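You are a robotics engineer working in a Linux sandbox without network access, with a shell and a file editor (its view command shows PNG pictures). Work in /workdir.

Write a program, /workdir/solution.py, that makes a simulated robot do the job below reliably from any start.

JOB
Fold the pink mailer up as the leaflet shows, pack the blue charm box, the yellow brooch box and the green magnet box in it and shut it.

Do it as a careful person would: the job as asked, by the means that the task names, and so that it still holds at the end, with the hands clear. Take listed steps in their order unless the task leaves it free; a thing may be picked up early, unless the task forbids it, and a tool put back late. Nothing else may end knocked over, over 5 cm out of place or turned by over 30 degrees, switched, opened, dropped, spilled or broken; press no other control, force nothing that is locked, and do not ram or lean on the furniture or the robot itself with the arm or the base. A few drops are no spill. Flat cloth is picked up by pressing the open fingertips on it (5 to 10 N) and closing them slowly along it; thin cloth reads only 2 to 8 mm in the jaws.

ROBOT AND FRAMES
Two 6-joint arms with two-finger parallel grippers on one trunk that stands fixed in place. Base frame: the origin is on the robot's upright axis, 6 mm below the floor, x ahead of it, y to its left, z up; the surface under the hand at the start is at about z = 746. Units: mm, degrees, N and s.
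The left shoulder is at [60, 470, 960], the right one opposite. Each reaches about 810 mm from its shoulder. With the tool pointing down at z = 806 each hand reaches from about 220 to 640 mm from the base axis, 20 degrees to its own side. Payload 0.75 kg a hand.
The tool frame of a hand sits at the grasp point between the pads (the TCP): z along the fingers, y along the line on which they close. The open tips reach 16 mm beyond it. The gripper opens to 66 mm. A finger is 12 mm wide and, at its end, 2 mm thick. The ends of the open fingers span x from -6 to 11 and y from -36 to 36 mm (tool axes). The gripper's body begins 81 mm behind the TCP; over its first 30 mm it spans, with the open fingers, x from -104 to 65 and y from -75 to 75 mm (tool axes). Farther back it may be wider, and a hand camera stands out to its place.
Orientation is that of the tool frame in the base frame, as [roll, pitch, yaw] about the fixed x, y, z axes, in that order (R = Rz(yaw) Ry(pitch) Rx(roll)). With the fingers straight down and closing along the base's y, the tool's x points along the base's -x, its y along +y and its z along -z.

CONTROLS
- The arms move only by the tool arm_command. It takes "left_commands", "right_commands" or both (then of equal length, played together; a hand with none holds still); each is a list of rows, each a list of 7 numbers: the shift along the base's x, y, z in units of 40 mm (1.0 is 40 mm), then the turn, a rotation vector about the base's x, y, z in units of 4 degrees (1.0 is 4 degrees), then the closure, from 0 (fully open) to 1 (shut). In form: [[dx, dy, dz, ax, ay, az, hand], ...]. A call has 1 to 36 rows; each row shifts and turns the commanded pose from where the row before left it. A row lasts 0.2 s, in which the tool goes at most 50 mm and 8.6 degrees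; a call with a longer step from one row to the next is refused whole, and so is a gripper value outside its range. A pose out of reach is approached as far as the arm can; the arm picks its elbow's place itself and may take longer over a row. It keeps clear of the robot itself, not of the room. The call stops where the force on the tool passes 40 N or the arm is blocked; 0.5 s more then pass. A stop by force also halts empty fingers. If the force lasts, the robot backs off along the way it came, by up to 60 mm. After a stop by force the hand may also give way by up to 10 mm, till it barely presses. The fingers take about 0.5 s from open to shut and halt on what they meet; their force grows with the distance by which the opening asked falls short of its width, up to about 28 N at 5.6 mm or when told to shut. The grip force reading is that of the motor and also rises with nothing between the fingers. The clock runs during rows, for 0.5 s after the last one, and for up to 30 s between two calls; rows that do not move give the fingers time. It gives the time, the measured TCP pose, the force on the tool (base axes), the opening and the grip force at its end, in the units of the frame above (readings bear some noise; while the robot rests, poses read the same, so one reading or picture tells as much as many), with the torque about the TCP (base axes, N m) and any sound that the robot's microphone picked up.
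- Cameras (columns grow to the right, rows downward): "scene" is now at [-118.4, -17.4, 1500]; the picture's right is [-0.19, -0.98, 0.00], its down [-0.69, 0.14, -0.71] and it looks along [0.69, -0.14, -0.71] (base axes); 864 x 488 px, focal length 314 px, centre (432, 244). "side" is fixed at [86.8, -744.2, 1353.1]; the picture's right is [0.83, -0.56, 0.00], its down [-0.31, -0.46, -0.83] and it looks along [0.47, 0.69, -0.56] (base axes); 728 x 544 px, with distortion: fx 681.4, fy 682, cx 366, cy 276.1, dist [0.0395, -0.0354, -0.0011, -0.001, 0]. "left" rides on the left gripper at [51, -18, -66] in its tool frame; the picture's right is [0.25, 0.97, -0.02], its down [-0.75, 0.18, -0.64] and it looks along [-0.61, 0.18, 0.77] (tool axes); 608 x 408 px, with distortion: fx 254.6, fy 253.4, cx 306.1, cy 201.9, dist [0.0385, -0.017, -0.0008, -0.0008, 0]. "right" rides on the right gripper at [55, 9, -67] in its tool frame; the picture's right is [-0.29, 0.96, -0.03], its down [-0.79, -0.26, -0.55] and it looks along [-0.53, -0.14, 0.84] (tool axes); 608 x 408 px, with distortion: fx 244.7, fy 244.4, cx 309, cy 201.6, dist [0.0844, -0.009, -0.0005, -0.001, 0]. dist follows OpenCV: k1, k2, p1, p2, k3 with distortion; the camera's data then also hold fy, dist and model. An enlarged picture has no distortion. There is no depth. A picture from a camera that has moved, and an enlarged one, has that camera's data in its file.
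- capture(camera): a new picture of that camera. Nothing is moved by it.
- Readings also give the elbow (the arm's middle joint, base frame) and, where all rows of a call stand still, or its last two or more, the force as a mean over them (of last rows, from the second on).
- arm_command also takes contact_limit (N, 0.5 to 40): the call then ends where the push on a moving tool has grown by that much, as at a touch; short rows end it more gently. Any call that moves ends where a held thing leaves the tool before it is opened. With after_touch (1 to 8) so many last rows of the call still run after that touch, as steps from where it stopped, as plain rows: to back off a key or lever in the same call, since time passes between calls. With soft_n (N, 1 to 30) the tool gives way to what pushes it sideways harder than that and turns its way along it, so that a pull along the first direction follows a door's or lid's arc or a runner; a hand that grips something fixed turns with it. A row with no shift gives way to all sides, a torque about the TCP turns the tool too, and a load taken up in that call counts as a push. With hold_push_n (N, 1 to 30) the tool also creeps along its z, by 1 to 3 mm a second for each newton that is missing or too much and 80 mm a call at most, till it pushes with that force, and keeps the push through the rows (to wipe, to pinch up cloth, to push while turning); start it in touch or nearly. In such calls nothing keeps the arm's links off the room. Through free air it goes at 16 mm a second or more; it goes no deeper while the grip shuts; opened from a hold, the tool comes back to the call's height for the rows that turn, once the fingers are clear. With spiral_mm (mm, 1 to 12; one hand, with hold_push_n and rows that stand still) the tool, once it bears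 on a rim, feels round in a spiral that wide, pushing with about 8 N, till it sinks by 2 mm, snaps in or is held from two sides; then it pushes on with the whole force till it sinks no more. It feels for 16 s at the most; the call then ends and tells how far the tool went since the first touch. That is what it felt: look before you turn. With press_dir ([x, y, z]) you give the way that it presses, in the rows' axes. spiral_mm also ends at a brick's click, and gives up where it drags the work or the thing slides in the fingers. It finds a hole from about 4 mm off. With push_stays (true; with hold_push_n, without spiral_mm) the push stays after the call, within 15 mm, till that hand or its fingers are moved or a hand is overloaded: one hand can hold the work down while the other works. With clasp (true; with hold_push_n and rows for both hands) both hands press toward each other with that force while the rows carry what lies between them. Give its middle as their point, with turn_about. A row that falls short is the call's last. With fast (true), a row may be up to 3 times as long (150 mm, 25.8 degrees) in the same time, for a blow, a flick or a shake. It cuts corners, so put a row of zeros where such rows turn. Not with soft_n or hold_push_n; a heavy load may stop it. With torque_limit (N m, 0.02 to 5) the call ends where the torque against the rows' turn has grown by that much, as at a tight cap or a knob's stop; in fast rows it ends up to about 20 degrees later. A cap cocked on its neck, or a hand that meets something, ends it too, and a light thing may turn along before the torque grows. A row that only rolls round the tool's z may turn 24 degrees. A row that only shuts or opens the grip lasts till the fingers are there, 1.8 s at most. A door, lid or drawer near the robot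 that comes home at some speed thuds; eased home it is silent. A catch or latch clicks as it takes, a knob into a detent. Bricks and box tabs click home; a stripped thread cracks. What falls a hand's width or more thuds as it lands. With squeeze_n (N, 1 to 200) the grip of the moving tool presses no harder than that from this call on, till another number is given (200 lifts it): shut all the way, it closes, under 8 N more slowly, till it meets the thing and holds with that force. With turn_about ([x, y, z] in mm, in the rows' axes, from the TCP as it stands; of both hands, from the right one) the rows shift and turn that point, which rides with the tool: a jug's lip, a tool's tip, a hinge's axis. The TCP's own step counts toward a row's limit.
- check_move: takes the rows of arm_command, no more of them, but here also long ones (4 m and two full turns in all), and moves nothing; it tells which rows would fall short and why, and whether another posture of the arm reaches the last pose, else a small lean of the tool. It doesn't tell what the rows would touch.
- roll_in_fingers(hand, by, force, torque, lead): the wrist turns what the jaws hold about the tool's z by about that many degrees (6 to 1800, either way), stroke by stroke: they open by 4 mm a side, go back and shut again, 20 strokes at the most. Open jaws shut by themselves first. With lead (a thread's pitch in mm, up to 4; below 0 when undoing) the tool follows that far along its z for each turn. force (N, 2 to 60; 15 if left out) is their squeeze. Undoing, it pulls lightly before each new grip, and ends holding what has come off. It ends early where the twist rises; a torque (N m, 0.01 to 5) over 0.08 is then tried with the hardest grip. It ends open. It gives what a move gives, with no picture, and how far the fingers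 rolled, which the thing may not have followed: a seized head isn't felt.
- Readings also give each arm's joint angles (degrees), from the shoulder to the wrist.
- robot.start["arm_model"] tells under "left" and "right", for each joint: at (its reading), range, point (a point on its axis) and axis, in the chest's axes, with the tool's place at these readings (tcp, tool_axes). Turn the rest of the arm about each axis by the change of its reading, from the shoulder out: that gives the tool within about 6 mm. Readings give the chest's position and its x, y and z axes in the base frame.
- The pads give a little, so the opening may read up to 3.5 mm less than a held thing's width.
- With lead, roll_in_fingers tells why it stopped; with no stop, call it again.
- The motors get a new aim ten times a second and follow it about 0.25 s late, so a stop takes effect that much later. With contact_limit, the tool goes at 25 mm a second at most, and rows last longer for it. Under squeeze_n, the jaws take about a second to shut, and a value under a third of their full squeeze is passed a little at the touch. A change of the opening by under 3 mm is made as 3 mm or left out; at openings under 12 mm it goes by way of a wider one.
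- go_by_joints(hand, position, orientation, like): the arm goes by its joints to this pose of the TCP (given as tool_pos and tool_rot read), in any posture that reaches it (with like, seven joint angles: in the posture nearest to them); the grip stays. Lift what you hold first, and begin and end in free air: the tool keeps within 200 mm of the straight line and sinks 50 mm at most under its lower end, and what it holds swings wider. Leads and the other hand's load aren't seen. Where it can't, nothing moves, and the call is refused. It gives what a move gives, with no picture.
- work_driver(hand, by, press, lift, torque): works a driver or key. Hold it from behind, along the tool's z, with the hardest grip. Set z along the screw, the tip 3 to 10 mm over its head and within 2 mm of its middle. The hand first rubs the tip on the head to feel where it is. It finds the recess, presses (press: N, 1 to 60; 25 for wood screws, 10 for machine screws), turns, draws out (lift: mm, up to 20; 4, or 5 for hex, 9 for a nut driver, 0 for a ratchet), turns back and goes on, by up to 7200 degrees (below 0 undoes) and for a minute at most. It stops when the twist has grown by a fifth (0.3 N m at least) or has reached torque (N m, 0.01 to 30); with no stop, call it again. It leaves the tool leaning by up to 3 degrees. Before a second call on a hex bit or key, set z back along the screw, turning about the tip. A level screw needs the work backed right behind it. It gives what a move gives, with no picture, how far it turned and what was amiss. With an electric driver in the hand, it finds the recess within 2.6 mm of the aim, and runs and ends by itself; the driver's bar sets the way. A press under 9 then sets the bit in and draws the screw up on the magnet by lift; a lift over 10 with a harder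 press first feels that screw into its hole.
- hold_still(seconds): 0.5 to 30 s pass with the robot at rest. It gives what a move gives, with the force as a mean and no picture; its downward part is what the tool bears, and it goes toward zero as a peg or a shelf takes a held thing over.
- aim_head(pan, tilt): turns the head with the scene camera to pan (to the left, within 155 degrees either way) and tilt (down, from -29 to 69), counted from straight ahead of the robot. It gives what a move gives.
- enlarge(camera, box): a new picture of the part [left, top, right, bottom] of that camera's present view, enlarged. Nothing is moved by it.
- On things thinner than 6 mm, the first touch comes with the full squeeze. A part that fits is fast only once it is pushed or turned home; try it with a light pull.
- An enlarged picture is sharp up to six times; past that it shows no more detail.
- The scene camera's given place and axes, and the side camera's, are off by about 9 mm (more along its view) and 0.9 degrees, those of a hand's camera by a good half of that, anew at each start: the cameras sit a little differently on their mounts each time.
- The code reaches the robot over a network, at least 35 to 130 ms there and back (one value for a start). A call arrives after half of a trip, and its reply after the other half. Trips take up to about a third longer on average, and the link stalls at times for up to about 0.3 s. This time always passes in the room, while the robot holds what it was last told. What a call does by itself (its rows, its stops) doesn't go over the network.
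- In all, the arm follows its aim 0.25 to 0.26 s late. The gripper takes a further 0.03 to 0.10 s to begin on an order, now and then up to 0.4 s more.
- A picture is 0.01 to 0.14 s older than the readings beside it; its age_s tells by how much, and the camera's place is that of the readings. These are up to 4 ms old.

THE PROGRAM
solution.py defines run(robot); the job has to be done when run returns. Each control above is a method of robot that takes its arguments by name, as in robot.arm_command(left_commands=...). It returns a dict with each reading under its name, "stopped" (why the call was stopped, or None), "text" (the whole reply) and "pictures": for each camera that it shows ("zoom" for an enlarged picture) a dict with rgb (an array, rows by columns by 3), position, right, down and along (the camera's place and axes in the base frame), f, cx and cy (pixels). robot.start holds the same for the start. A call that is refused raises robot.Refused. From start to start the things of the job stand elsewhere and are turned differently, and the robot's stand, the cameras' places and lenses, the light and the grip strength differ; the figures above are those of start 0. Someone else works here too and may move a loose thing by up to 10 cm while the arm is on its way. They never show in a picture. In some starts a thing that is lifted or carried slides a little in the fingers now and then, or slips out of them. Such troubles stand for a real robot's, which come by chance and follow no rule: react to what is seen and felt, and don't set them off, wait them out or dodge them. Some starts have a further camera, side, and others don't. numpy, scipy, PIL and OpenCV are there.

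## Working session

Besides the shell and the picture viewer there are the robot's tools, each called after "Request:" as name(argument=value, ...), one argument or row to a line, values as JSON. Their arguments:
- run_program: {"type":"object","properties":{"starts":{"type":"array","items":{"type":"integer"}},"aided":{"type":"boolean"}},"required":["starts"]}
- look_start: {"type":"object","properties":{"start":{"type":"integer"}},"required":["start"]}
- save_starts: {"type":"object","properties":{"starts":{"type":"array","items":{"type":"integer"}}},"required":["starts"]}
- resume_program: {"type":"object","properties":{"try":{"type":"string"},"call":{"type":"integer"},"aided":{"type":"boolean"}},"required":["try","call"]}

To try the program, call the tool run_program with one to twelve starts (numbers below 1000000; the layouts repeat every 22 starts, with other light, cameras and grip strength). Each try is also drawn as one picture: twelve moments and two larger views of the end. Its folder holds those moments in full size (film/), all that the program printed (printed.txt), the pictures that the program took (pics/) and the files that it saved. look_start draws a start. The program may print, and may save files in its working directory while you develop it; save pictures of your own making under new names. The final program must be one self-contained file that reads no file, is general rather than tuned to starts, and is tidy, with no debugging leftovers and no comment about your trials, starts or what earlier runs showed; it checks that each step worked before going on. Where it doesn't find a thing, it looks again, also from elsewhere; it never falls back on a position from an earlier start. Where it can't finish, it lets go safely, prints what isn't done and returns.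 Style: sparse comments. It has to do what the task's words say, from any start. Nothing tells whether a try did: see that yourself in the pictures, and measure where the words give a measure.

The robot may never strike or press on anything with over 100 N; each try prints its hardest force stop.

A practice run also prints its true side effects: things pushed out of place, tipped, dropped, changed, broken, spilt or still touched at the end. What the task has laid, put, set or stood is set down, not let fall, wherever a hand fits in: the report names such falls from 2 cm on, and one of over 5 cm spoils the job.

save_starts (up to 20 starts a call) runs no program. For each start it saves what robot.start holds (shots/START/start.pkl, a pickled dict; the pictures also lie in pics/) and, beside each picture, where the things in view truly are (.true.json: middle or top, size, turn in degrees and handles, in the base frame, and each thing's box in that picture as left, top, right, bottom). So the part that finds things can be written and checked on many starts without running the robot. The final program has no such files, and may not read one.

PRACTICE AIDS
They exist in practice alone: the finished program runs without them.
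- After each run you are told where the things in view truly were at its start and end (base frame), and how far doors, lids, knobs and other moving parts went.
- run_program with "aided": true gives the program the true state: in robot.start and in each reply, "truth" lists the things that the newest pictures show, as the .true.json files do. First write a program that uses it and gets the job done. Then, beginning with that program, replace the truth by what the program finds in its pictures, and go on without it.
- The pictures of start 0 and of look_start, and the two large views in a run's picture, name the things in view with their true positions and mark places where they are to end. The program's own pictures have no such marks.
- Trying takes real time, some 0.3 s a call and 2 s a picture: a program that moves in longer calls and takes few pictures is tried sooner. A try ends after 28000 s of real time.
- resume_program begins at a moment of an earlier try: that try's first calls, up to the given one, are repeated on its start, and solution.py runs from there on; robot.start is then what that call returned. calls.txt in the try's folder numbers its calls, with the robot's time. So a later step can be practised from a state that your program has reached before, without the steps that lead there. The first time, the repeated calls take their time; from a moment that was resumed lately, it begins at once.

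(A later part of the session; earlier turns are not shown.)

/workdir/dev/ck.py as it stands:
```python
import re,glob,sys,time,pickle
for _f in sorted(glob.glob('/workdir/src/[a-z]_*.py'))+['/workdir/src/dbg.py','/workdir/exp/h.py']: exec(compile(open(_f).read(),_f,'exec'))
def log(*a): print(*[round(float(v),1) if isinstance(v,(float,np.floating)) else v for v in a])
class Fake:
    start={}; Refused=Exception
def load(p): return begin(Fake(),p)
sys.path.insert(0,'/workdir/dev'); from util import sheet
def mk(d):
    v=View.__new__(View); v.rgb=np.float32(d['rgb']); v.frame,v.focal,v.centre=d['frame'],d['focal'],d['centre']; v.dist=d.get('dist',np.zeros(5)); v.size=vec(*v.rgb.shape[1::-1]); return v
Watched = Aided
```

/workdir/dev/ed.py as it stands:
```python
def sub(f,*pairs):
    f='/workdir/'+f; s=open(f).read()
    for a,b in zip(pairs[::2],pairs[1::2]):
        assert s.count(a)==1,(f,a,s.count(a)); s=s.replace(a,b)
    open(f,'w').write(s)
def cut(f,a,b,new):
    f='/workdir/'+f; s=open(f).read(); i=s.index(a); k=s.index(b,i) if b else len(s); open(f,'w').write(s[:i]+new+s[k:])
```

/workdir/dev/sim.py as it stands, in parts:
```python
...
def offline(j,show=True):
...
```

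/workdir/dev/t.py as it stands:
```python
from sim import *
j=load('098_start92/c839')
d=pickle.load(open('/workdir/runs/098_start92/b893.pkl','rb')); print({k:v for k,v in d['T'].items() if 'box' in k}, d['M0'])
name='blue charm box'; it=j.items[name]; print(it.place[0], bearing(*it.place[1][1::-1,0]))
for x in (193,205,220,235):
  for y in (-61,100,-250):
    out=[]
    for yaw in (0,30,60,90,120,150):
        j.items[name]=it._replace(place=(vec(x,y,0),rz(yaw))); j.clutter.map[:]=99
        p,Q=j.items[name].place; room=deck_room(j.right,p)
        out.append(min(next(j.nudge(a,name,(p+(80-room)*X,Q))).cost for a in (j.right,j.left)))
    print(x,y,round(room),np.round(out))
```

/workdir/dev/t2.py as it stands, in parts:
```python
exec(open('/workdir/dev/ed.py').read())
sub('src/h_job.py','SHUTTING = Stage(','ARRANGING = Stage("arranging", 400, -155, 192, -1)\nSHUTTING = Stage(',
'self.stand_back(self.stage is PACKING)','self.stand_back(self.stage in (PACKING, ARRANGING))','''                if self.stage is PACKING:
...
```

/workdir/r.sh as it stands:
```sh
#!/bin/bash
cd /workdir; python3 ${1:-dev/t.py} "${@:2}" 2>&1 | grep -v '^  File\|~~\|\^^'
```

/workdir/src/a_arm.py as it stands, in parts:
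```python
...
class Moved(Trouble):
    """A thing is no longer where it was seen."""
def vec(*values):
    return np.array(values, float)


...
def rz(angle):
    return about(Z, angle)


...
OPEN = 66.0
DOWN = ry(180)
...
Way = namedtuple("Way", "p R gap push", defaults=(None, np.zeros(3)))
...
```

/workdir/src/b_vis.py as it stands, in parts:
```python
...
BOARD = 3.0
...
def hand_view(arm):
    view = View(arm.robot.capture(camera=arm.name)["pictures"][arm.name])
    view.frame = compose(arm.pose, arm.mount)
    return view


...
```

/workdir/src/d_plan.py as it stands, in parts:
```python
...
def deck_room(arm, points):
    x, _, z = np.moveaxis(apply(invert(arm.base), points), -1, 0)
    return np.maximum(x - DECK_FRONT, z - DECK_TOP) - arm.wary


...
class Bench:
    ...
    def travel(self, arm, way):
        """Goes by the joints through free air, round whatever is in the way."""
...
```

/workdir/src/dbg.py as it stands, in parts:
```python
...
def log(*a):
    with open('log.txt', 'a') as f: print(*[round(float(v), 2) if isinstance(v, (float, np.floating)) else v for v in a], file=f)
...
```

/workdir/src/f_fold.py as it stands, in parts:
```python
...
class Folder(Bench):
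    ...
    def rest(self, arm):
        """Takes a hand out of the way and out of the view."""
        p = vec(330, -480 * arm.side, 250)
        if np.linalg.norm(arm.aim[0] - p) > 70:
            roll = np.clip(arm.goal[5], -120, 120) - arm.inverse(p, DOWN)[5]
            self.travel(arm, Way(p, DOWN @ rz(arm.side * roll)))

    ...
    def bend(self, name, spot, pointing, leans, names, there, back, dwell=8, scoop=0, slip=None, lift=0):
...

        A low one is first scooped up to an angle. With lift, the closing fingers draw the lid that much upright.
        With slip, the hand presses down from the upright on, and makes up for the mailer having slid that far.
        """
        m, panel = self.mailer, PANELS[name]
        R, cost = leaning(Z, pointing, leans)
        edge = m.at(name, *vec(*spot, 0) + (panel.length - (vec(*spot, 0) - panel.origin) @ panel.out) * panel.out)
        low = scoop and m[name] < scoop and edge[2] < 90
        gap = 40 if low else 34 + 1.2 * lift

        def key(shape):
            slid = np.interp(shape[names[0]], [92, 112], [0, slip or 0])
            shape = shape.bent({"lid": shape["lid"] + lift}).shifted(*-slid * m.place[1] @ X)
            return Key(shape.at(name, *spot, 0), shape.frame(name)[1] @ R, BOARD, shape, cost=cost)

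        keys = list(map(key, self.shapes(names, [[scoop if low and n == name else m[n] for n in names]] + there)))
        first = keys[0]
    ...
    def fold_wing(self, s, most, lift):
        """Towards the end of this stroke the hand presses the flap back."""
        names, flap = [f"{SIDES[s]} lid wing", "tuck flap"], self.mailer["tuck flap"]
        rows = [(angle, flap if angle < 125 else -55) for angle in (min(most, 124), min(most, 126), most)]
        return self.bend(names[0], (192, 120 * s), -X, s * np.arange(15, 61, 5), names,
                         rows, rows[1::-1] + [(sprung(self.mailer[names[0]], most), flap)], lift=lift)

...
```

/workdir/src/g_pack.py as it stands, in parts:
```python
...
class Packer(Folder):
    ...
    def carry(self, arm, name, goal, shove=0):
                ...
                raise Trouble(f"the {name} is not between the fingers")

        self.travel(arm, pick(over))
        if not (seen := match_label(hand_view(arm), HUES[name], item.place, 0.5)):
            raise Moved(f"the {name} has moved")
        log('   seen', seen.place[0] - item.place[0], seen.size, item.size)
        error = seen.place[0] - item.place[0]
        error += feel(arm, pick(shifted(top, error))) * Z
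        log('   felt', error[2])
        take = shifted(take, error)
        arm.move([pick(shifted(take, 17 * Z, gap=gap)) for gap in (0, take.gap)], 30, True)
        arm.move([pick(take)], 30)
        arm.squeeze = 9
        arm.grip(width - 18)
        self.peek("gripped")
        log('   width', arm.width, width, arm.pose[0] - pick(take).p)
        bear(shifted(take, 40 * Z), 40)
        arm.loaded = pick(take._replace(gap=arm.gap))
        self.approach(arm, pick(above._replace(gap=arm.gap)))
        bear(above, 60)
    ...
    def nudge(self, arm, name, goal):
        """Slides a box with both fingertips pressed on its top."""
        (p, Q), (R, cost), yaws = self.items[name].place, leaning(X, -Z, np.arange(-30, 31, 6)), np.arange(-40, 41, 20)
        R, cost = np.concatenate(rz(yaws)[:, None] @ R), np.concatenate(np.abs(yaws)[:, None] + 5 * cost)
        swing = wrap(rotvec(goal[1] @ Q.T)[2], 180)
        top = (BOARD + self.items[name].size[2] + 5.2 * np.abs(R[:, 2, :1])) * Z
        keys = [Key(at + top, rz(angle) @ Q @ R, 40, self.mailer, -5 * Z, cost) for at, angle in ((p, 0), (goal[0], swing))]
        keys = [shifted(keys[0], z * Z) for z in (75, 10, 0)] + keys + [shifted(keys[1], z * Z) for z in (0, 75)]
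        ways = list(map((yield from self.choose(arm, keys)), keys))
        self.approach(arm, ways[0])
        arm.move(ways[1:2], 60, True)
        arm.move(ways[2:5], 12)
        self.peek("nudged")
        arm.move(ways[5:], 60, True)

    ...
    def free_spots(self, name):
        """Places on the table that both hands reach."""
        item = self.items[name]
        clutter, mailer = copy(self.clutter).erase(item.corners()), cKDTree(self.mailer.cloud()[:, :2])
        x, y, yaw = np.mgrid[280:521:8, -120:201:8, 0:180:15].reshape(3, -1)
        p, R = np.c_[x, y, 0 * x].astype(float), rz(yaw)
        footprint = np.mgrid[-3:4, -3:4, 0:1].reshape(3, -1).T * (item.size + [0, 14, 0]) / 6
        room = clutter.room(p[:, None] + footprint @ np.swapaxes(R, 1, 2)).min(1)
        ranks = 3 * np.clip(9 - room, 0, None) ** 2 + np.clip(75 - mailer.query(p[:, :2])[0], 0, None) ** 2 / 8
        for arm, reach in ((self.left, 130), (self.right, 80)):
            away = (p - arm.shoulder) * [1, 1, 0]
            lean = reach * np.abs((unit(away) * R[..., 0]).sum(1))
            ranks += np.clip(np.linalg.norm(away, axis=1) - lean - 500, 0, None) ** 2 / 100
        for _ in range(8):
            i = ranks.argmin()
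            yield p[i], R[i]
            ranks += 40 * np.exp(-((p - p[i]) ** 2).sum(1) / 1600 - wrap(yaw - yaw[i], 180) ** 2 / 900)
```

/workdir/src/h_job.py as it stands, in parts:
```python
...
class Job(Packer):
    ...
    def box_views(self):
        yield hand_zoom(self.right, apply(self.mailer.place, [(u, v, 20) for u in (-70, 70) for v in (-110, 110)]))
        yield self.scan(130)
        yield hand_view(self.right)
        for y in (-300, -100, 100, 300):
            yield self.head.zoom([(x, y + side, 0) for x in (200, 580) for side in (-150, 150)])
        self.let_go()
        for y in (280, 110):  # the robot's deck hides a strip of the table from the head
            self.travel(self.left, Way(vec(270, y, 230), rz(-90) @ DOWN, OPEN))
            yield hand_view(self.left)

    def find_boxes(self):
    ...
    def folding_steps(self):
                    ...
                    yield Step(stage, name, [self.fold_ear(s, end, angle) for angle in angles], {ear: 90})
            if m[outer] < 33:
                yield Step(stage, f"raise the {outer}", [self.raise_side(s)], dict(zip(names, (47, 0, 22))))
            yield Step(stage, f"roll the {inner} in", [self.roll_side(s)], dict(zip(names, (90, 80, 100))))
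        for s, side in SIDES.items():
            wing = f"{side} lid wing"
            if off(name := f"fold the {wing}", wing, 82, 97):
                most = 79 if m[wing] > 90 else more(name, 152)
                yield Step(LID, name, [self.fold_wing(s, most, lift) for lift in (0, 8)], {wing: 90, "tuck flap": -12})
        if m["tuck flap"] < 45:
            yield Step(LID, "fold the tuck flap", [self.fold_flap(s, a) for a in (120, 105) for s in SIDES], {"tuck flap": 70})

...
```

```bash
cd /workdir && cat > /tmp/e.py <<'EOF'
import sys; sys.path.insert(0,'dev')
from ed import *
sub('src/g_pack.py', """        log('   felt', error[2])
""", """        log('   felt', error[2])
        if error[2] < -12:
            raise Moved(f"the {name} is not under the fingers")
""",
"""        top = (BOARD + self.items[name].size[2] + 5.2 * np.abs(R[:, 2, :1])) * Z
""", """        top = (BOARD + self.items[name].size[2] + 5.2 * np.abs(R[:, 2, :1])) * Z
        top += np.clip(45 - deck_room(arm, p), 0, 12) * X
""",
"""        for arm, reach in ((self.left, 130), (self.right, 80)):
""", """        ranks += np.clip(340 - x, 0, None) / 2
        for arm, reach in ((self.left, 130), (self.right, 80)):
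""")
sub('src/h_job.py', """        for y in (280, 110):  # the robot's deck hides a strip of the table from the head
            self.travel(self.left, Way(vec(270, y, 230), rz(-90) @ DOWN, OPEN))
            yield hand_view(self.left)
""", """        for arm, y in ((self.left, 230), (self.right, -130)):  # the robot's deck hides a strip of the table from the head
            self.rest(arm.partner)
            self.travel(arm, Way(vec(290, y, 210), rz(165 * arm.side) @ DOWN, OPEN))
            yield hand_view(arm)
""")
EOF
python3 /tmp/e.py; cat >> dev/t.py <<'EOF'
j=load('098_start92/c839'); offline(j)
for arm, y in ((j.left, 230), (j.right, -130)):
    j.rest(arm.partner); j.travel(arm, Way(vec(290, y, 210), rz(165 * arm.side) @ DOWN, OPEN))
EOF
./r.sh; sed -n 840,858p runs/098_start92/calls.txt | tr '\n' ';'; cat src/dbg.py | head -60
```

```text
{'blue charm box': {'name': 'blue charm box', 'centre': [193.0, -61.0, 745.0], 'size': [66.0, 43.0, 18.0], 'yaw': -90.0, 'tilt': 0, 'foot_top_z': [736.0, 755.0], 'n': 893}, 'yellow brooch box': {'name': 'yellow brooch box', 'centre': [433.0, 106.0, 749.0], 'size': [66.0, 43.0, 18.0], 'yaw': 86.0, 'tilt': 0, 'foot_top_z': [740.0, 758.0], 'n': 893}, 'green magnet box': {'name': 'green magnet box', 'centre': [432.0, -186.0, 748.0], 'size': [66.0, 43.0, 18.0], 'yaw': -145.0, 'tilt': 0, 'foot_top_z': [739.0, 758.0], 'n': 893}} [-16.24  -3.38   0.  ]
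[279.07 -29.83   0.  ] 90.60207755766397
193 -61 0 [2343.  650.  566.  370.  362.  678.]
193 100 2 [2095.  915.  555.  329.  504.  833.]
193 -250 -2 [2469.  820.  500.  536.  520.  840.]
205 -61 12 [1009.  489.  428.  220.  252.  240.]
205 100 14 [854. 207.  69.  16.  57. 174.]
205 -250 10 [1096.  486.  363.  577.  520.  474.]
220 -61 27 [293. 342. 265.  61.  42.  41.]
220 100 29 [106.  55.  16.   5.  15.  39.]
220 -250 25 [363. 434. 353. 360. 472. 507.]
235 -61 42 [106. 333. 157.  50.  50.  30.]
235 100 44 [57. 48.  8.  6.  5. 38.]
235 -250 40 [561. 464. 375. 361. 410. 356.]
  move r 52 -> [ 330. -480.  250.] [ -1. -18. 120.  -2.  80. -52.] margin 20 short 0 fing 0 [ 391. -172.  271.]
  move l 44 -> [290. 230. 210.] [  51.   -4.  113.   -3.   68. -115.] margin 40 short 0 fing 0 [351. 510. 257.]
  move l 43 -> [330. 480. 250.] [   0.  -19.  120.   -3.   76. -114.] margin 40 short 0 fing 0 [294. 194. 217.]
  move r 51 -> [ 290. -130.  210.] [  58.   11.   95.   -2.   76. -113.] margin 40 short 0 fing 0 [ 308. -450.  257.]
840 2072.4 s arm_command;841 2072.5 s capture;842 2074.7 s arm_command;843 2076.6 s arm_command;844 2078.2 s arm_command;845 2079.8 s arm_command;846 2082.4 s arm_command;847 2084.2 s arm_command;848 2089.6 s arm_command;849 2092.0 s arm_command;850 2093.1 s arm_command;851 2095.1 s arm_command;852 2098.1 s arm_command;853 2098.2 s enlarge;854 2098.3 s enlarge;855 2099.1 s enlarge;856 2103.1 s enlarge;857 2105.8 s capture;858 2107.1 s enlarge;import pickle, os, time, faulthandler
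_WD = open("watchdog.txt", "a")
from PIL import Image
np.set_printoptions(precision=1, suppress=True, linewidth=200)
_T0 = time.time()
def log(*a):
    with open('log.txt', 'a') as f: print(*[round(float(v), 2) if isinstance(v, (float, np.floating)) else v for v in a], file=f)
class Rec:
    def __init__(s, robot): s._r = robot; s.start = robot.start; s.Refused = robot.Refused; s.n = 0; s.T = {}; s.t = 0; s.note(robot.start)
    def note(s, r):
        s.t = r.get('time', s.t)
        for t in r.get('truth') or []: s.T[t['name'].replace('pink mailer ', '')] = dict(t, n=s.n)
    def __getattr__(s, k):
        def f(**kw):
            faulthandler.dump_traceback_later(1200, exit=True, file=_WD)
            if time.time() - _T0 > 14000: log('WATCHDOG'); raise SystemExit
            s.n += 1; r = getattr(s._r, k)(**kw); s.note(r)
            if k == 'arm_command':
                x = [l for l in r['text'].split('\n') if not l.startswith(('time', 'left_', 'left joints allow', 'right_', 'right joints allow', 'chest', 'head', 'stops so'))]
                if x: log('   !', s.n, str(x)[:130])
            return r
        return f
SH = {'front wall': 'F', 'back wall': 'B', 'lid': 'lid', 'tuck flap': 'tuck'}
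for _s in ('left', 'right'):
    for _a, _b in (('front ear', 'fe'), ('back ear', 'be'), ('outer wall', 'o'), ('wall top', 't'), ('inner wall', 'i'), ('lid wing', 'w')): SH[_s + ' ' + _a] = _s[0].upper() + _b
def truth(robot):
    T = robot.T
    if 'pink mailer' not in T: return ''
    m = T['pink mailer']
    return f"M{[int(v) for v in m['centre']]} y{m['yaw']+90:.0f} t{m['tilt']} " + ' '.join(f"{b}={T[a]['now']:.0f}{'' if T[a]['n']==robot.n else '?'}" for a, b in SH.items() if a in T and abs(T[a]['now']) > .5)
class _P(pickle.Pickler):
    def persistent_id(s, o):
        if isinstance(o, Rec): return 'robot'
        if isinstance(o, type) and o.__module__ == Rec.__module__: return o.__name__
def save(robot, name, obj):
    n = robot.n + getattr(Rec, 'base', 0)
    with open(f'{name}.pkl', 'wb') as f: _P(f).dump((n, obj))
    log('CHECKPOINT', name, os.path.basename(os.getcwd()), 'call', n, 't', robot.t, 'real', round(time.time() - _T0))
def restore(robot, path):
    u = pickle.Unpickler(open(f'/workdir/runs/{path}.pkl', 'rb')); u.persistent_load = lambda k: robot if k == 'robot' else globals()[k]
    Rec.base, obj = u.load(); return obj
def snap(robot, side, p, r, tag):
    px = side.project(np.array(p)); k = r * side.focal[0] / np.linalg.norm(p - side.frame[0]); k = np.clip(k, 60, 360); s = vec(k, k * .747) * 2; c = np.clip(px - s / 2, 0, side.size - s)
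    im = robot.enlarge(camera='side', box=[float(v) for v in (*c, *c + s)])['pictures']['zoom']['rgb']
    Image.fromarray(im).save(f's{robot.n:03d}_{tag}.jpg')


Arm.push = np.zeros(3)
def shot(robot, head, p, tag, r=60):
    v = head.zoom([p + r * X, p - r * X, p + r * Y, p - r * Y]); c = v.project(p).astype(int); k = int(r * v.focal[0] / np.linalg.norm(p - v.frame[0]))
    Image.fromarray(np.uint8(v.rgb)).crop((c[0] - k * 1.25, c[1] - k, c[0] + k * 1.25, c[1] + k)).save(f's{robot.n:03d}_{tag}.jpg')


VERB = 1
def log_plan(b, arm, keys, picks, costs):
    def why(k, i):
        w = way_of(k, i); q = arm.inverse(w.p, w.R); sh = b.crowding(arm, q, k.gap, b.surroundings(arm, k.mailer)); n = sh.argmax()
        j = np.minimum(q - JOINT_LOW, JOINT_HIGH - q).argmin()
        if joint_margin(q) <= 0 or awkwardness(q) > sh.max() ** 2: return f"q{j + 1}={q[j]:.0f}"
        c = arm_balls(arm, q, k.gap)[0][n]
```

```bash
cd /workdir && cat > /tmp/p.py <<'EOF'
import re,glob
for f in sorted(glob.glob('runs/09[78]_start*/log.txt')):
    prev=None; goal=None; out=[]
    for l in open(f):
        m=re.match(r"\s+place (.*?) ([\d.-]+) \[\s*([\d.-]+)\s+([\d.-]+)\s+[\d.-]+\s*\] ([\d.-]+)",l)
        if m: goal=(m[1],float(m[3]),float(m[4]),float(m[5]))
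        if l.startswith('>'): goal=None
        m=re.match(r"\s+c\d+ \S+ \((\d+),(-?\d+)\) y(-?\d+)",l)
        if m:
            cur=tuple(map(float,m.groups()))
            w=lambda a:(a+180)%360-180
            if goal and prev and goal[0]!='front wall': out.append(f"{goal[0][:2]}({goal[1]-prev[0]:.0f},{goal[2]-prev[1]:.0f},{w(goal[3]-prev[2]):.0f})>({goal[1]-cur[0]:.0f},{goal[2]-cur[1]:.0f},{w(goal[3]-cur[2]):.0f})")
            prev=cur; goal=None
    print(f[5:16],' '.join(out[:7]))
EOF
python3 /tmp/p.py
```

```text
097_start73 le(-25,109,-156)>(0,1,0) li(5,-42,-13)>(7,-45,-13)
097_start74 le(25,101,-156)>(-1,0,0) ar(-5,-48,-14)>(2,-1,0)
097_start75 le(-31,78,-148)>(0,0,0)
097_start76 ba(-36,2,-41)>(-32,-3,-41) ri(47,-5,20)>(49,-10,20) le(0,120,-168)>(-1,2,0) sh(-4,-47,-13)>(2,0,0)
097_start77 ba(-31,-14,-13)>(-27,-18,-13)
097_start80 ba(-24,-25,-30)>(-22,-28,-30) ri(67,-9,11)>(69,-14,11) le(1,118,-164)>(-1,-1,0) li(31,-12,17)>(33,-16,17)
097_start82 ba(-21,9,-25)>(-19,3,-26) le(45,101,-154)>(0,0,0) li(-16,34,30)>(-15,30,29)
097_start84 ba(-30,6,-8)>(-27,0,-8)
097_start85 ba(-55,-15,-31)>(-51,-20,-31) ri(17,8,3)>(18,4,2)
097_start89 ba(-85,-64,-7)>(-40,-79,2)
097_start90 ba(-34,-3,-31)>(-30,-7,-30) ri(26,11,9)>(30,5,9) le(40,104,-163)>(-1,-2,0) sh(-48,-66,-14)>(1,-2,0) sh(31,58,30)>(1,1,0)
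097_start91 
098_start10 ba(-44,37,-38)>(-44,37,-38) ri(27,-5,3)>(29,-10,3) le(38,107,-163)>(2,0,-1) li(-4,3,24)>(-4,0,23) ar(2,-8,-25)>(0,1,0) sh(-20,16,-12)>(-19,16,-12)
098_start10 ba(-78,-15,-30)>(-75,-21,-30) ri(106,101,-9)>(108,94,-10) le(-2,46,-151)>(0,-1,0) li(24,15,-13)>(25,12,-12)
098_start75 ba(-52,11,0)>(-52,10,0) le(21,71,-155)>(0,0,0)
098_start77 ba(-37,1,-14)>(-33,-3,-14) le(25,70,-160)>(3,0,-1) sh(17,26,10)>(17,25,10)
098_start80 ba(-24,-18,-29)>(-21,-23,-29) ri(57,-6,9)>(58,-11,8) le(-2,118,-164)>(1,-1,0) sh(47,-4,4)>(2,1,0)
098_start84 ba(-42,3,-4)>(-37,-1,-4) le(35,102,-154)>(2,5,0)
098_start88 le(20,58,-168)>(0,0,0) sh(-4,-46,-14)>(2,-2,0)
098_start89 ba(-79,-22,2)>(-74,-27,2) le(73,71,-159)>(-1,0,0)
098_start92 ba(-20,66,-33)>(-14,58,-33) le(51,85,-154)>(1,5,-5) li(26,-44,6)>(30,-50,5) li(-2,5,-5)>(-3,5,-6) li(-3,5,-6)>(-1,5,-6) li(3,-1,-7)>(-1,7,-6) li(-1,7,-6)>(-2,7,-6)
098_start93 
098_start94 ba(-21,2,-10)>(-17,-3,-10) le(20,72,-156)>(-1,0,0) sh(35,-16,5)>(3,-1,0)
```

```bash
cd /workdir && grep -n "" runs/098_start92/log.txt | sed -n 138,176p | cut -c1-150; cat > dev/t.py <<'EOF'
from sim import *
for c in ('c715','c763'):
    j=load('098_start92/'+c)
    print(c,[[round(next(j.fold_wing(-1,most,l)).cost) for l in (0,8,14,20)] for most in (152,)], j.right.wary)
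EOF
./r.sh
```

```text
138:  c564 1486s/2614 (433,-145) y-144 lid=-58 tuck=19 Lw=3 Rw=3 ag 0.79 0.89 [tuck is 12]
139:  place lid's flaps 210.71 [ 430. -140.    0.] -150.0
140:  c576 1508s/2647 (431,-145) y-144 lid=-56 tuck=16 Lw=3 Rw=3 [tuck is 12]
141:  place lid's flaps 186.86 [ 431.  -145.3    0. ] -144.5
142:> fold the left lid wing
143:   hold 18.1 [  4 -10  23] [-1.5  0.7  0.6]
144:  c583 1525s/2671 (432,-145) y-145 lid=-56 tuck=14 Lw=3 ag 0.79 0.93 [Rt is 95] [Ri is 84]
145:> fold the left lid wing
146:  c595 1562s/2745 (432,-143) y-143 lid=-57 tuck=-11 Lw=88 Rw=-5 ag 0.79 0.94 [Rt is 95] [Ri is 84]
147:> fold the right lid wing
148:TROUBLE the hand has no clear way
149:  c600 1572s/2760 (427,-139) y-143 lid=-57 tuck=-8 Lw=88
150:> fold the right lid wing
151:  place lid's flaps 224.62 [ 430. -140.    0.] -150.0
152:  c612 1594s/2789 (431,-147) y-144 lid=-57 tuck=-7 Lw=88
153:  place lid's flaps 224.62 [ 430. -140.    0.] -150.0
154:  c624 1616s/2819 (432,-147) y-144 lid=-57 tuck=-6 Lw=88
155:  place lid's flaps 224.62 [ 430. -140.    0.] -150.0
156:  c636 1638s/2849 (431,-147) y-145 lid=-57 tuck=-5 Lw=88
157:  place lid's flaps 224.62 [ 430. -140.    0.] -150.0
158:  c648 1660s/2880 (431,-146) y-145 lid=-57 tuck=-5 Lw=88
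159:> fold the right lid wing
160:   hold 16.82 [ 3 -5 24] [-0.7  1.   0.1]
161:  c655 1672s/2896 (431,-145) y-145 lid=-57 tuck=-5 Lw=88 Rw=-2 ag 0.82 0.93 [Rt is 95] [Ri is 84]
162:> fold the right lid wing
163:TROUBLE the hand has no clear way
164:  c660 1681s/2909 (426,-140) y-145 lid=-57 tuck=-6 Lw=88
165:> fold the right lid wing
166:  place lid's flaps 224.62 [ 430. -140.    0.] -150.0
167:  c672 1704s/2940 (430,-145) y-144 lid=-57 tuck=-5 Lw=88
168:  place lid's flaps 228.01 [ 430. -140.    0.] -150.0
169:  c684 1726s/2970 (432,-146) y-145 lid=-57 tuck=-4 Lw=88
170:  place lid's flaps 228.01 [ 430. -140.    0.] -150.0
171:  c696 1747s/3001 (430,-146) y-144 lid=-57 tuck=-3 Lw=88 ag 0.84 0.91
172:  place lid's flaps 228.01 [ 430. -140.    0.] -150.0
173:  c708 1770s/3031 (432,-145) y-144 lid=-57 tuck=-3 Lw=88 ag 0.83 0.91
174:> fold the right lid wing
175:   hold 16.9 [ 0 -3 24] [-2.   0.1  0.3]
176:  c715 1782s/3048 (432,-145) y-145 lid=-57 tuck=-3 Lw=89 Rw=-3 ag 0.81 0.92 [Rt is 95] [Ri is 84]
c715 [[485, 568, 66, 14]] 0
c763 [[576, 262, 45, 30]] 0
```

```bash
cd /workdir && cat > /tmp/e.py <<'EOF'
import sys; sys.path.insert(0,'dev')
from ed import *
sub('src/h_job.py', "for lift in (0, 8)]", "for lift in (0, 8, 14)]")
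sub('src/f_fold.py', "34 + 1.2 * lift", "34 + 1.4 * lift")
EOF
python3 /tmp/e.py; cat > /tmp/p.py <<'EOF'
import json,glob,re
seen={}
for f in glob.glob('shots/*/**/*.true.json',recursive=True):
    s=int(f.split('/')[1]); d=json.load(open(f)); d=d if isinstance(d,list) else d.get('things',d)
    for t in d:
        if 'box' in t['name'] and any(c in t['name'] for c in ('blue ch','yellow br','green mag')): seen.setdefault(s,{})[t['name'][0]]=(int(t['centre'][0]),int(t['centre'][1]))
for s in sorted(seen): print(s,seen[s]) if min(v[0] for v in seen[s].values())<290 or len(seen[s])<3 else 0
EOF
python3 /tmp/p.py; cat tidy.sh; cat exp/x.py | head -20; sed -n 1,200p exp/e2.py | tail -12
```

```text
1 {'b': (357, 235), 'y': (285, 113), 'g': (322, 180)}
2 {'b': (302, 51), 'y': (371, 60), 'g': (230, 27)}
4 {'b': (356, 130), 'y': (432, 106), 'g': (269, 134)}
20 {'b': (413, 171), 'y': (276, 110), 'g': (336, 129)}
23 {'b': (357, 235), 'y': (285, 113), 'g': (322, 180)}
24 {'b': (302, 51), 'y': (371, 60), 'g': (230, 27)}
26 {'b': (356, 130), 'y': (432, 106), 'g': (269, 134)}
#!/bin/bash
cd /workdir; python3 - <<'P'
import glob,re
s='\n\n\n'.join(open(f).read().strip('\n') for f in sorted(glob.glob('src/[a-z]_*.py')))+'\n'
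s=''.join(l for l in s.splitlines(True) if not re.match(r'\s*(log\w*\(|self\.peek\(|if VERB|self\.debug|LAST\[)',l))
open('solution.py','w').write(s); compile(s,'s','exec')
print(len(s.splitlines()),'lines; longest',max(map(len,s.splitlines())),re.findall(r'\blog_|[^.]\blog\(|peek|VERB|CHUNK|debug|LAST|truth',s))
P
def experiment(robot):
    j = begin(robot, '098_start93/c152'); R = j.robot
    def note(arm, reply):
        _note(arm, reply)
        if arm is j.right and 'arm_model' not in reply:
            Q = j.mailer.place[1]
            wlog(R.n, np.int_(apply(invert(j.mailer.place), arm.pose[0])), (arm.pose[0] - arm.aim[0]) @ Q, np.int_(rotvec(arm.pose[1] @ arm.aim[1].T) @ Q), arm.width, np.int_(reply['right_force'] @ Q), np.int_(reply['left_force'] @ Q), [round(R.T[n]['now']) if R.T.get(n, {}).get('n') == R.n else None for n in ('back wall', 'lid', 'right lid wing', 'right back ear', 'front wall')], np.int_(R.T['pink mailer']['centre']), R.T['pink mailer']['tilt'], np.int_(arm.joints))
    Arm.note = note
    WATCH.update(slow=1)
    j.do(*j.next_step().actions)
            WATCH.update(j=s, roll=1, names=side_panels(d) + ['front wall', 'back wall', SIDES[d] + ' front ear', SIDES[d] + ' back ear'])
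        if step.name.startswith('shut'): WATCH.update(j=s, roll=0, names=['lid', 'tuck flap', 'left lid wing', 'right lid wing', 'front wall', 'back wall'], slow=2 * (s.tries[step.name] == 1))
        if WATCH: wlog('>', step.name)
        if s.tries['shut the lid'] > 1: raise SystemExit
        super().advance(step)
_real = run
def run(robot):
    global Job, CHUNK, VERB; VERB = 0; CHUNK = 99
    if robot.start['time'] < 1:
        Job = Watched; Aided.side = None
        return _real(Rec(robot))
    VERB = 1; experiment(robot)
```

```bash
cd /workdir && ./tidy.sh; awk 'length>120 {c++} END {print c}' solution.py; awk 'length>120 && !/^ *(log|self.peek|if VERB|self.debug|LAST)/ {print FILENAME":"FNR":"length}' src/[a-h]_*.py | tr '\n' ' '; cat src/b_vis.py
```

```text
2052 lines; longest 181 []
23
src/a_arm.py:318:123 src/b_vis.py:151:123 src/d_plan.py:32:125 src/e_see.py:30:123 src/e_see.py:97:122 src/f_fold.py:226:123 src/f_fold.py:306:122 src/f_fold.py:372:122 src/g_pack.py:68:122 src/g_pack.py:157:124 src/h_job.py:74:128 src/h_job.py:101:122 src/h_job.py:111:128 src/h_job.py:149:149 src/h_job.py:153:162 src/h_job.py:157:181 src/h_job.py:176:123 src/h_job.py:178:127 src/h_job.py:187:131 src/h_job.py:198:126 src/h_job.py:200:129 src/h_job.py:206:131 src/h_job.py:254:121 # ---------------------------------------------------------------- cameras

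BOARD = 3.0
HALF_OUTLINE = [
    [(-119.5, 12), (-119.5, 90.5)], [(-117.4, 92), (-115.5, 118), (-101.6, 142.6), (-64, 142.6)],
    [(-58, 144), (-58, 157.8)], [(-53.9, 163), (-50.9, 224.3), (-41, 224.3)], [(-18, 224.3), (18, 224.3)],
    [(41, 224.3), (50.9, 224.3), (53.9, 163)], [(58, 157.8), (58, 144)],
    [(64, 142.6), (101.6, 142.6), (115.5, 118), (117.2, 95)],
    [(128, 101.8), (140.6, 116.4), (155.2, 127.8), (168.8, 136.2), (203.8, 136.2), (222.2, 84)],
    [(232, 77.5), (268, 77.5)], [(286, 60), (286, 0)]]
HALF_SLOTS = [[(41, 89.1), (18, 89.1)], [(18, 84.7), (41, 84.7)],
              [(-18, 89.1), (-41, 89.1)], [(-41, 84.7), (-18, 84.7)]]


class View:
    """A picture with its camera's pose (frame) and lens."""

    def __init__(self, picture):
        self.rgb = np.asarray(picture["rgb"]).astype(np.float32)
        axes = np.column_stack([picture["right"], picture["down"], picture["along"]])
        self.told = (vec(*picture["position"]), Rotation.from_matrix(axes).as_matrix())
        self.frame = (self.told[0] - TABLE, self.told[1])
        self.focal = vec(picture["f"], picture.get("fy", picture["f"]))
        self.centre = vec(picture["cx"], picture["cy"]) - 0.5
        self.dist = vec(*picture.get("dist", np.zeros(5)))
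        self.size = vec(*self.rgb.shape[1::-1])

    def project(self, points, frame=None):
        p, R = frame or self.frame
        local = (points - p) @ R
        xy = local[..., :2] / np.maximum(local[..., 2:], 1.0)
        if self.dist.any():
            k1, k2, p1, p2, _ = self.dist
            r2 = np.minimum((xy * xy).sum(-1, keepdims=True), 3)
            xy = xy * (1 + k1 * r2 + k2 * r2 * r2 + 2 * np.clip(xy @ [p2, p1], -0.1, 0.1)[..., None]) + r2 * [p2, p1]
        return xy * self.focal + self.centre

    def inside(self, pixels, border=4):
        return ((pixels > border) & (pixels < self.size - 1 - border)).all(-1)

    def box(self, points):
        """The part of the picture to enlarge so that it holds these points."""
        pixels = self.project(np.asarray(points))
        size = self.size * np.clip((np.ptp(pixels, axis=0) / self.size).max(), 1 / 6, 1)
        corner = np.clip((pixels.min(0) + pixels.max(0) - size) / 2, 0, self.size - size)
        return [float(v) for v in (*corner, *corner + size)]

    def grid(self, corner, shape, step, height):
        """The pixels of a level grid whose rows run along x and whose columns run along y."""
        i, j = np.indices(shape)
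        return self.project(np.dstack([corner[0] + i * step, corner[1] + j * step, 0 * i + height]))

    def plan(self, *grid):
        pixels = self.grid(*grid)
        return sample(self.rgb, pixels) * self.inside(pixels, 0)[..., None]


def sample(image, pixels):
    pixels = np.clip(pixels, -1e4, 1e4).astype(np.float32)
    return cv2.remap(image, pixels[..., 0], pixels[..., 1], cv2.INTER_LINEAR, borderMode=cv2.BORDER_REPLICATE)


def blur(image, sigma):
    return cv2.GaussianBlur(image, (0, 0), sigma)


def pinkness(rgb):
    return np.log(rgb + 12) @ np.float32([1, -2, 1])


def robot_mask(rgb, size, grow):
    """Where the black robot shows."""
    level = blur(rgb, 1).max(axis=2)
    dark = np.uint8(level < 0.42 * np.percentile(level, 75))
    dark = cv2.morphologyEx(dark, cv2.MORPH_OPEN, np.ones((size, size)))
    return cv2.dilate(dark, np.ones((grow, grow)))


def nudged(frame, x):
    return frame[0] + x[:3], turn(x[3:6]) @ frame[1]


def find_steps(image, pixels, normals, span, dark_bias=False):
    """The strongest fall of the image along each normal: its place and its size."""
    s = np.arange(-span, span + 0.1, 0.5)
    profile = sample(image, pixels[:, None] + normals[:, None] * s[:, None])
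    fall = np.zeros_like(profile)
    fall[:, 2:-2] = profile[:, :-4] - profile[:, 4:]
    merit = fall * (1 - 0.4 * np.abs(s) / span)
    if dark_bias:
        merit /= (np.roll(profile, -4, axis=1) + 10) ** 1.5
    best = merit.argmax(axis=1)
    size = fall[np.arange(len(best)), best]
    weight = np.clip(fall - 0.4 * size[:, None], 0, None) * (np.abs(s - s[best, None]) < 2.6)
    return pixels + normals * (weight @ s / (weight.sum(axis=1) + 1e-9))[:, None], size


def edge_samples(lines):
    points, normals = [], []
    for line in lines:
        for a, b in zip(np.array(line), np.array(line[1:])):
            d, length = unit(b - a), np.linalg.norm(b - a)
            for t in np.linspace(2.5, length - 2.5, int(length / 3.5)):
                for s in (1, -1):
                    points.append([*(a + d * t) * [1, s], BOARD])
                    normals.append([-d[1], d[0] * s, 0])
    return np.array(points), np.array(normals)


def match_outline(view, frame, spans):
    """Refines the camera's pose in the frame of the flat blank. Also gives that pose's weight matrix."""
    chroma = blur(view.rgb, 0.5) @ np.float32([1, -2, 1])
    hidden = robot_mask(view.rgb, 9, 11)
    for span in spans:
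        points, outward = edge_samples(HALF_OUTLINE + (HALF_SLOTS if span < 6 else []))
        pixels = view.project(points, frame)
        along = unit(view.project(points + np.cross(outward, Z), frame) - pixels)
        normals = along[:, ::-1] * [-1, 1]
        normals *= np.sign(((view.project(points + outward, frame) - pixels) * normals).sum(1))[:, None]
        found, size = find_steps(chroma, pixels, normals, span)
        use = view.inside(pixels) & (size > 7) & (sample(hidden, found[None])[0] == 0)
        if use.sum() < 60:
            raise Trouble("too little of the blank is in view")

        def misses(x):
            off = view.project(points[use], nudged(frame, x)) - found[use]
            return np.r_[(off * normals[use]).sum(1), x[:3] * (0.3 if span > 8 else 0.01)]

        fit = least_squares(misses, np.zeros(6), loss="cauchy", f_scale=max(0.5, span / 8), max_nfev=25)
        frame = nudged(frame, fit.x)
    if np.mean(np.abs(fit.fun) < 0.7) < 0.75:
        raise Trouble("the blank's outline does not match")
    return frame, np.linalg.cholesky(fit.jac.T @ fit.jac + 1e-6 * np.eye(6)).T


def spot_blank(view):
    """Rough frame of the flat blank, by matching its shape to the pink on the table."""
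    step, corner, reach = 6, vec(-200, -1000), 54
    rgb = view.plan(corner, (220, 300), step, BOARD)
    known = 1 - robot_mask(rgb + 1, 3, 3).astype(np.float32)
    known *= rgb.max(axis=2) > 0
    pink = pinkness(rgb) * known
    half = np.concatenate(HALF_OUTLINE)
    outline = np.r_[half, half[::-1] * [1, -1]]
    best = (-1, None, None)
    for yaw in range(-180, 180, 4):
        body = np.zeros((2 * reach + 1,) * 2, np.float32)
        cv2.fillPoly(body, [np.int32(np.round(outline @ rz(yaw)[:2, :2].T / step + reach))[:, ::-1].copy()], 1)
        inner, outer = body - cv2.erode(body, np.ones((9, 9))), cv2.dilate(body, np.ones((9, 9))) - body
        seen = [cv2.filter2D(known, -1, k, borderType=cv2.BORDER_CONSTANT) for k in (inner, outer)]
        means = [cv2.filter2D(pink, -1, k, borderType=cv2.BORDER_CONSTANT) / (n + 1) for k, n in zip((inner, outer), seen)]
        score = (means[0] - means[1]) * seen[0] / inner.sum()
        if score.max() > best[0]:
            best = (score.max(), np.unravel_index(score.argmax(), score.shape), yaw)
    if best[0] < 0.06:
        raise Trouble("the flat mailer is not in view")
    return vec(*corner + step * np.array(best[1]), 0), rz(best[2])


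def finger_corners(gap, side, length=42):
    """Corners of the end of one finger, from the point between the fingers' ends."""
    return np.array([[x, side * (gap / 2 + y), -back] for back in (0, length) for x, y in (
        (-5.2 - 0.367 * back, 0.5 + 0.103 * back), (5.2 + 0.2 * back, 0.5 + 0.103 * back),
        (5.2 + 0.2 * back, 2 + 0.438 * back), (-5.2 - 0.367 * back, 2 + 0.438 * back))])


def match_fingers(view, grey, told, gap):
    """The hand camera's pose on the gripper, from the outline of the open fingers."""
    x = np.zeros(6)
    for span in (36, 24, 12, 6, 4, 3):
        points, found, normals = [], [], []
        for side in (1, -1):
            corners = finger_corners(gap, side)
            pixels = view.project(corners, nudged(told, x))
            hull = cv2.convexHull(np.float32(pixels), returnPoints=False)[:, 0]
            for a, b in zip(hull, np.roll(hull, 1)):
                length = np.linalg.norm(pixels[a] - pixels[b])
                if min(a, b) > 3 or length < 6:
                    continue
                t = np.linspace(2.5 / length, 1 - 2.5 / length, max(8, int(length / 5)))[:, None]
                edge = corners[a] + (corners[b] - corners[a]) * t
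                normal = unit(pixels[b] - pixels[a])[::-1] * [1, -1]
                normal = np.tile(normal * np.sign(normal @ (pixels.mean(0) - pixels[a])), (len(t), 1))
                at, size = find_steps(grey, view.project(edge, nudged(told, x)), normal, span, True)
                for store, values in ((points, edge), (found, at), (normals, normal)):
                    store.extend(values[size > 8])

        def misses(x):
            off = view.project(np.array(points), nudged(told, x)) - found
            return np.r_[(off * normals).sum(1), x * vec(1, 1, 1, 12, 12, 12) * span / 24]

        fit = least_squares(misses, x, loss="soft_l1", f_scale=span / 6)
        x = fit.x
    if np.median(np.abs(fit.fun)) > 0.6:
        raise Trouble("the fingers are not where the hand camera should see them")
    return nudged(told, x)


class Head:
    """The scene camera, with its mounting error taken out."""

    def __init__(self, robot):
        self.robot = robot
        self.error = (np.zeros(3), np.eye(3))
        self.wide = View(robot.start["pictures"]["scene"])

    def corrected(self, picture):
        view = View(picture)
        view.frame = compose(view.frame, self.error)
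        return view

    def face(self, point):
        d = point - self.wide.frame[0]
        self.robot.aim_head(pan=float(bearing(d[1], d[0])), tilt=float(min(68, bearing(-d[2], np.hypot(*d[:2])))))
        self.wide = self.corrected(self.robot.capture(camera="scene")["pictures"]["scene"])

    def zoom(self, points):
        return self.corrected(self.robot.enlarge(camera="scene", box=self.wide.box(points))["pictures"]["zoom"])

    def find_blank(self):
        """The frame of the flat blank: x towards its lid, y to its left. Its known size calibrates the camera."""
        blank = spot_blank(self.wide)
        view = self.zoom(apply(blank, [(-150, 160, 0), (-150, -160, 0), (320, 100, 0), (320, -100, 0),
                                       (-80, 255, 0), (80, 255, 0), (-80, -255, 0), (80, -255, 0)]))
        camera, _ = match_outline(view, compose(invert(blank), view.frame), (30, 20, 12, 8, 5, 4))
        p, R = compose(view.frame, invert(camera))
        blank = (p * [1, 1, 0], rz(bearing(R[1, 0], R[0, 0])))
        change = compose(invert(view.frame), compose(blank, camera))
        self.error = compose(self.error, change)
        self.wide.frame = compose(self.wide.frame, change)
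        return blank


def hand_view(arm):
    view = View(arm.robot.capture(camera=arm.name)["pictures"][arm.name])
    view.frame = compose(arm.pose, arm.mount)
    return view


def hand_zoom(arm, points):
    """An enlarged view of these points from a calibrated hand's camera."""
    arm.wide.frame = compose(arm.pose, arm.mount)
    view = View(arm.robot.enlarge(camera=arm.name, box=arm.wide.box(points))["pictures"]["zoom"])
    view.frame = arm.wide.frame
    return view


def survey_poses(arm, blank):
    """Poses in reach, in varied postures, from which the hand camera sees the blank."""
    rng = np.random.default_rng(0)
    options = []
    for _ in range(4000):
        R = turn(vec(*rng.uniform(-45, 45, 2), 0)) @ rz(rng.uniform(-180, 180)) @ DOWN
        sight = R @ unit(vec(-0.25, 0, 1))
        distance = rng.uniform(130, 380)
        p = apply(blank, vec(30, -20 * arm.side, 0)) - sight * distance
        q = arm.inverse(p, R)
        if (sight[2] < -0.5 and R[2, 2] < -0.6 and p[2] > 110 and 270 < p[0] < 520 and joint_margin(q) > 6
                and q[4] > 25 and abs(q[5]) < 130 and deck_room(arm, arm_balls(arm, q, OPEN)[0]).min() > 60):
            options.append((distance, q))
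    options = [q for _, q in sorted(options, key=lambda o: o[0])[:max(40, len(options) // 3)]]
    chosen = options[:1]
    while 0 < len(chosen) < 9:
        chosen.append(max(options, key=lambda q: np.linalg.norm((q - chosen) * [1, 1, 1, 1, 1, 0.4], axis=1).min()))
    route = [arm.goal]
    while chosen:
        route.append(chosen.pop(int(np.abs(chosen - route[-1]).max(axis=1).argmin())))
    return route[1:]


def survey(arm, blank):
    shots = []
    for q in survey_poses(arm, blank):
        arm.swing(*arm.forward(q), OPEN, q)
        view = View(arm.robot.capture(camera=arm.name)["pictures"][arm.name])
        shots.append((view, arm.joints, compose(invert(compose(arm.reading, (TIP, np.eye(3)))), view.told)))
    return shots


def calibrate_arm(arm, blank, shots):
    """Finds the joints' zero errors and the arm's place from hand-camera views of the blank."""
    if len(shots) < 5:
        raise Trouble(f"the {arm.name} hand cannot look at the blank")
    told = (np.mean([s[2][0] for s in shots], axis=0),
            Rotation.from_matrix([s[2][1] for s in shots]).mean().as_matrix())
    grey = blur(np.mean([s[0].rgb.mean(axis=2) for s in shots], axis=0), 0.5)
    arm.wide, arm.wary = shots[0][0], 0
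    arm.mount = mount = match_fingers(arm.wide, grey, told, arm.width)
    spread = vec(20, 20, 20, 1, 1, 3, 2, 2, 2, 8, 5, 5, 0.15, 0.15, 0.15, 0.3, 0.3, 0.3)

    def camera(q):
        return compose(invert(blank), compose(arm.forward(q), arm.mount))

    def misses(x):
        arm.base, arm.zeros = (x[:3] - turn(x[3:6]) @ TABLE, turn(x[3:6])), x[6:12]
        arm.mount = compose((x[12:15], turn(x[15:])), mount)
        out = [x / spread * 0.5]
        for q, (p, R), weight in seen:
            at = camera(q)
            out.append(weight @ np.r_[at[0] - p, rotvec(at[1] @ R.T)])
        return np.concatenate(out)

    x, matched, seen = np.zeros(18), {}, []
    misses(x)
    for _ in range(3):
        for i, (view, q, _) in enumerate(shots):
            try:
                if i not in matched:
                    frame, weight = match_outline(view, camera(q), (45, 30, 18, 10, 5, 4))
                    cov = np.linalg.inv(weight.T @ weight) / 4 + np.diag([0.3] * 3 + [0.01] * 3)
                    matched[i] = (q, frame, np.linalg.cholesky(np.linalg.inv(cov)).T)
            except Trouble:
                continue
        seen = list(matched.values())
        x = least_squares(misses, x, loss="soft_l1").x
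        errors = np.linalg.norm(misses(x)[18:].reshape(-1, 6), axis=1)
        matched = {i: matched[i] for i, error in zip(matched, errors) if error < 4}
        if len(matched) == len(shots):
            break
    log("cal", arm.name, len(matched), errors, x)
    if len(matched) < 5:
        raise Trouble(f"the {arm.name} hand's views of the blank do not agree")
```

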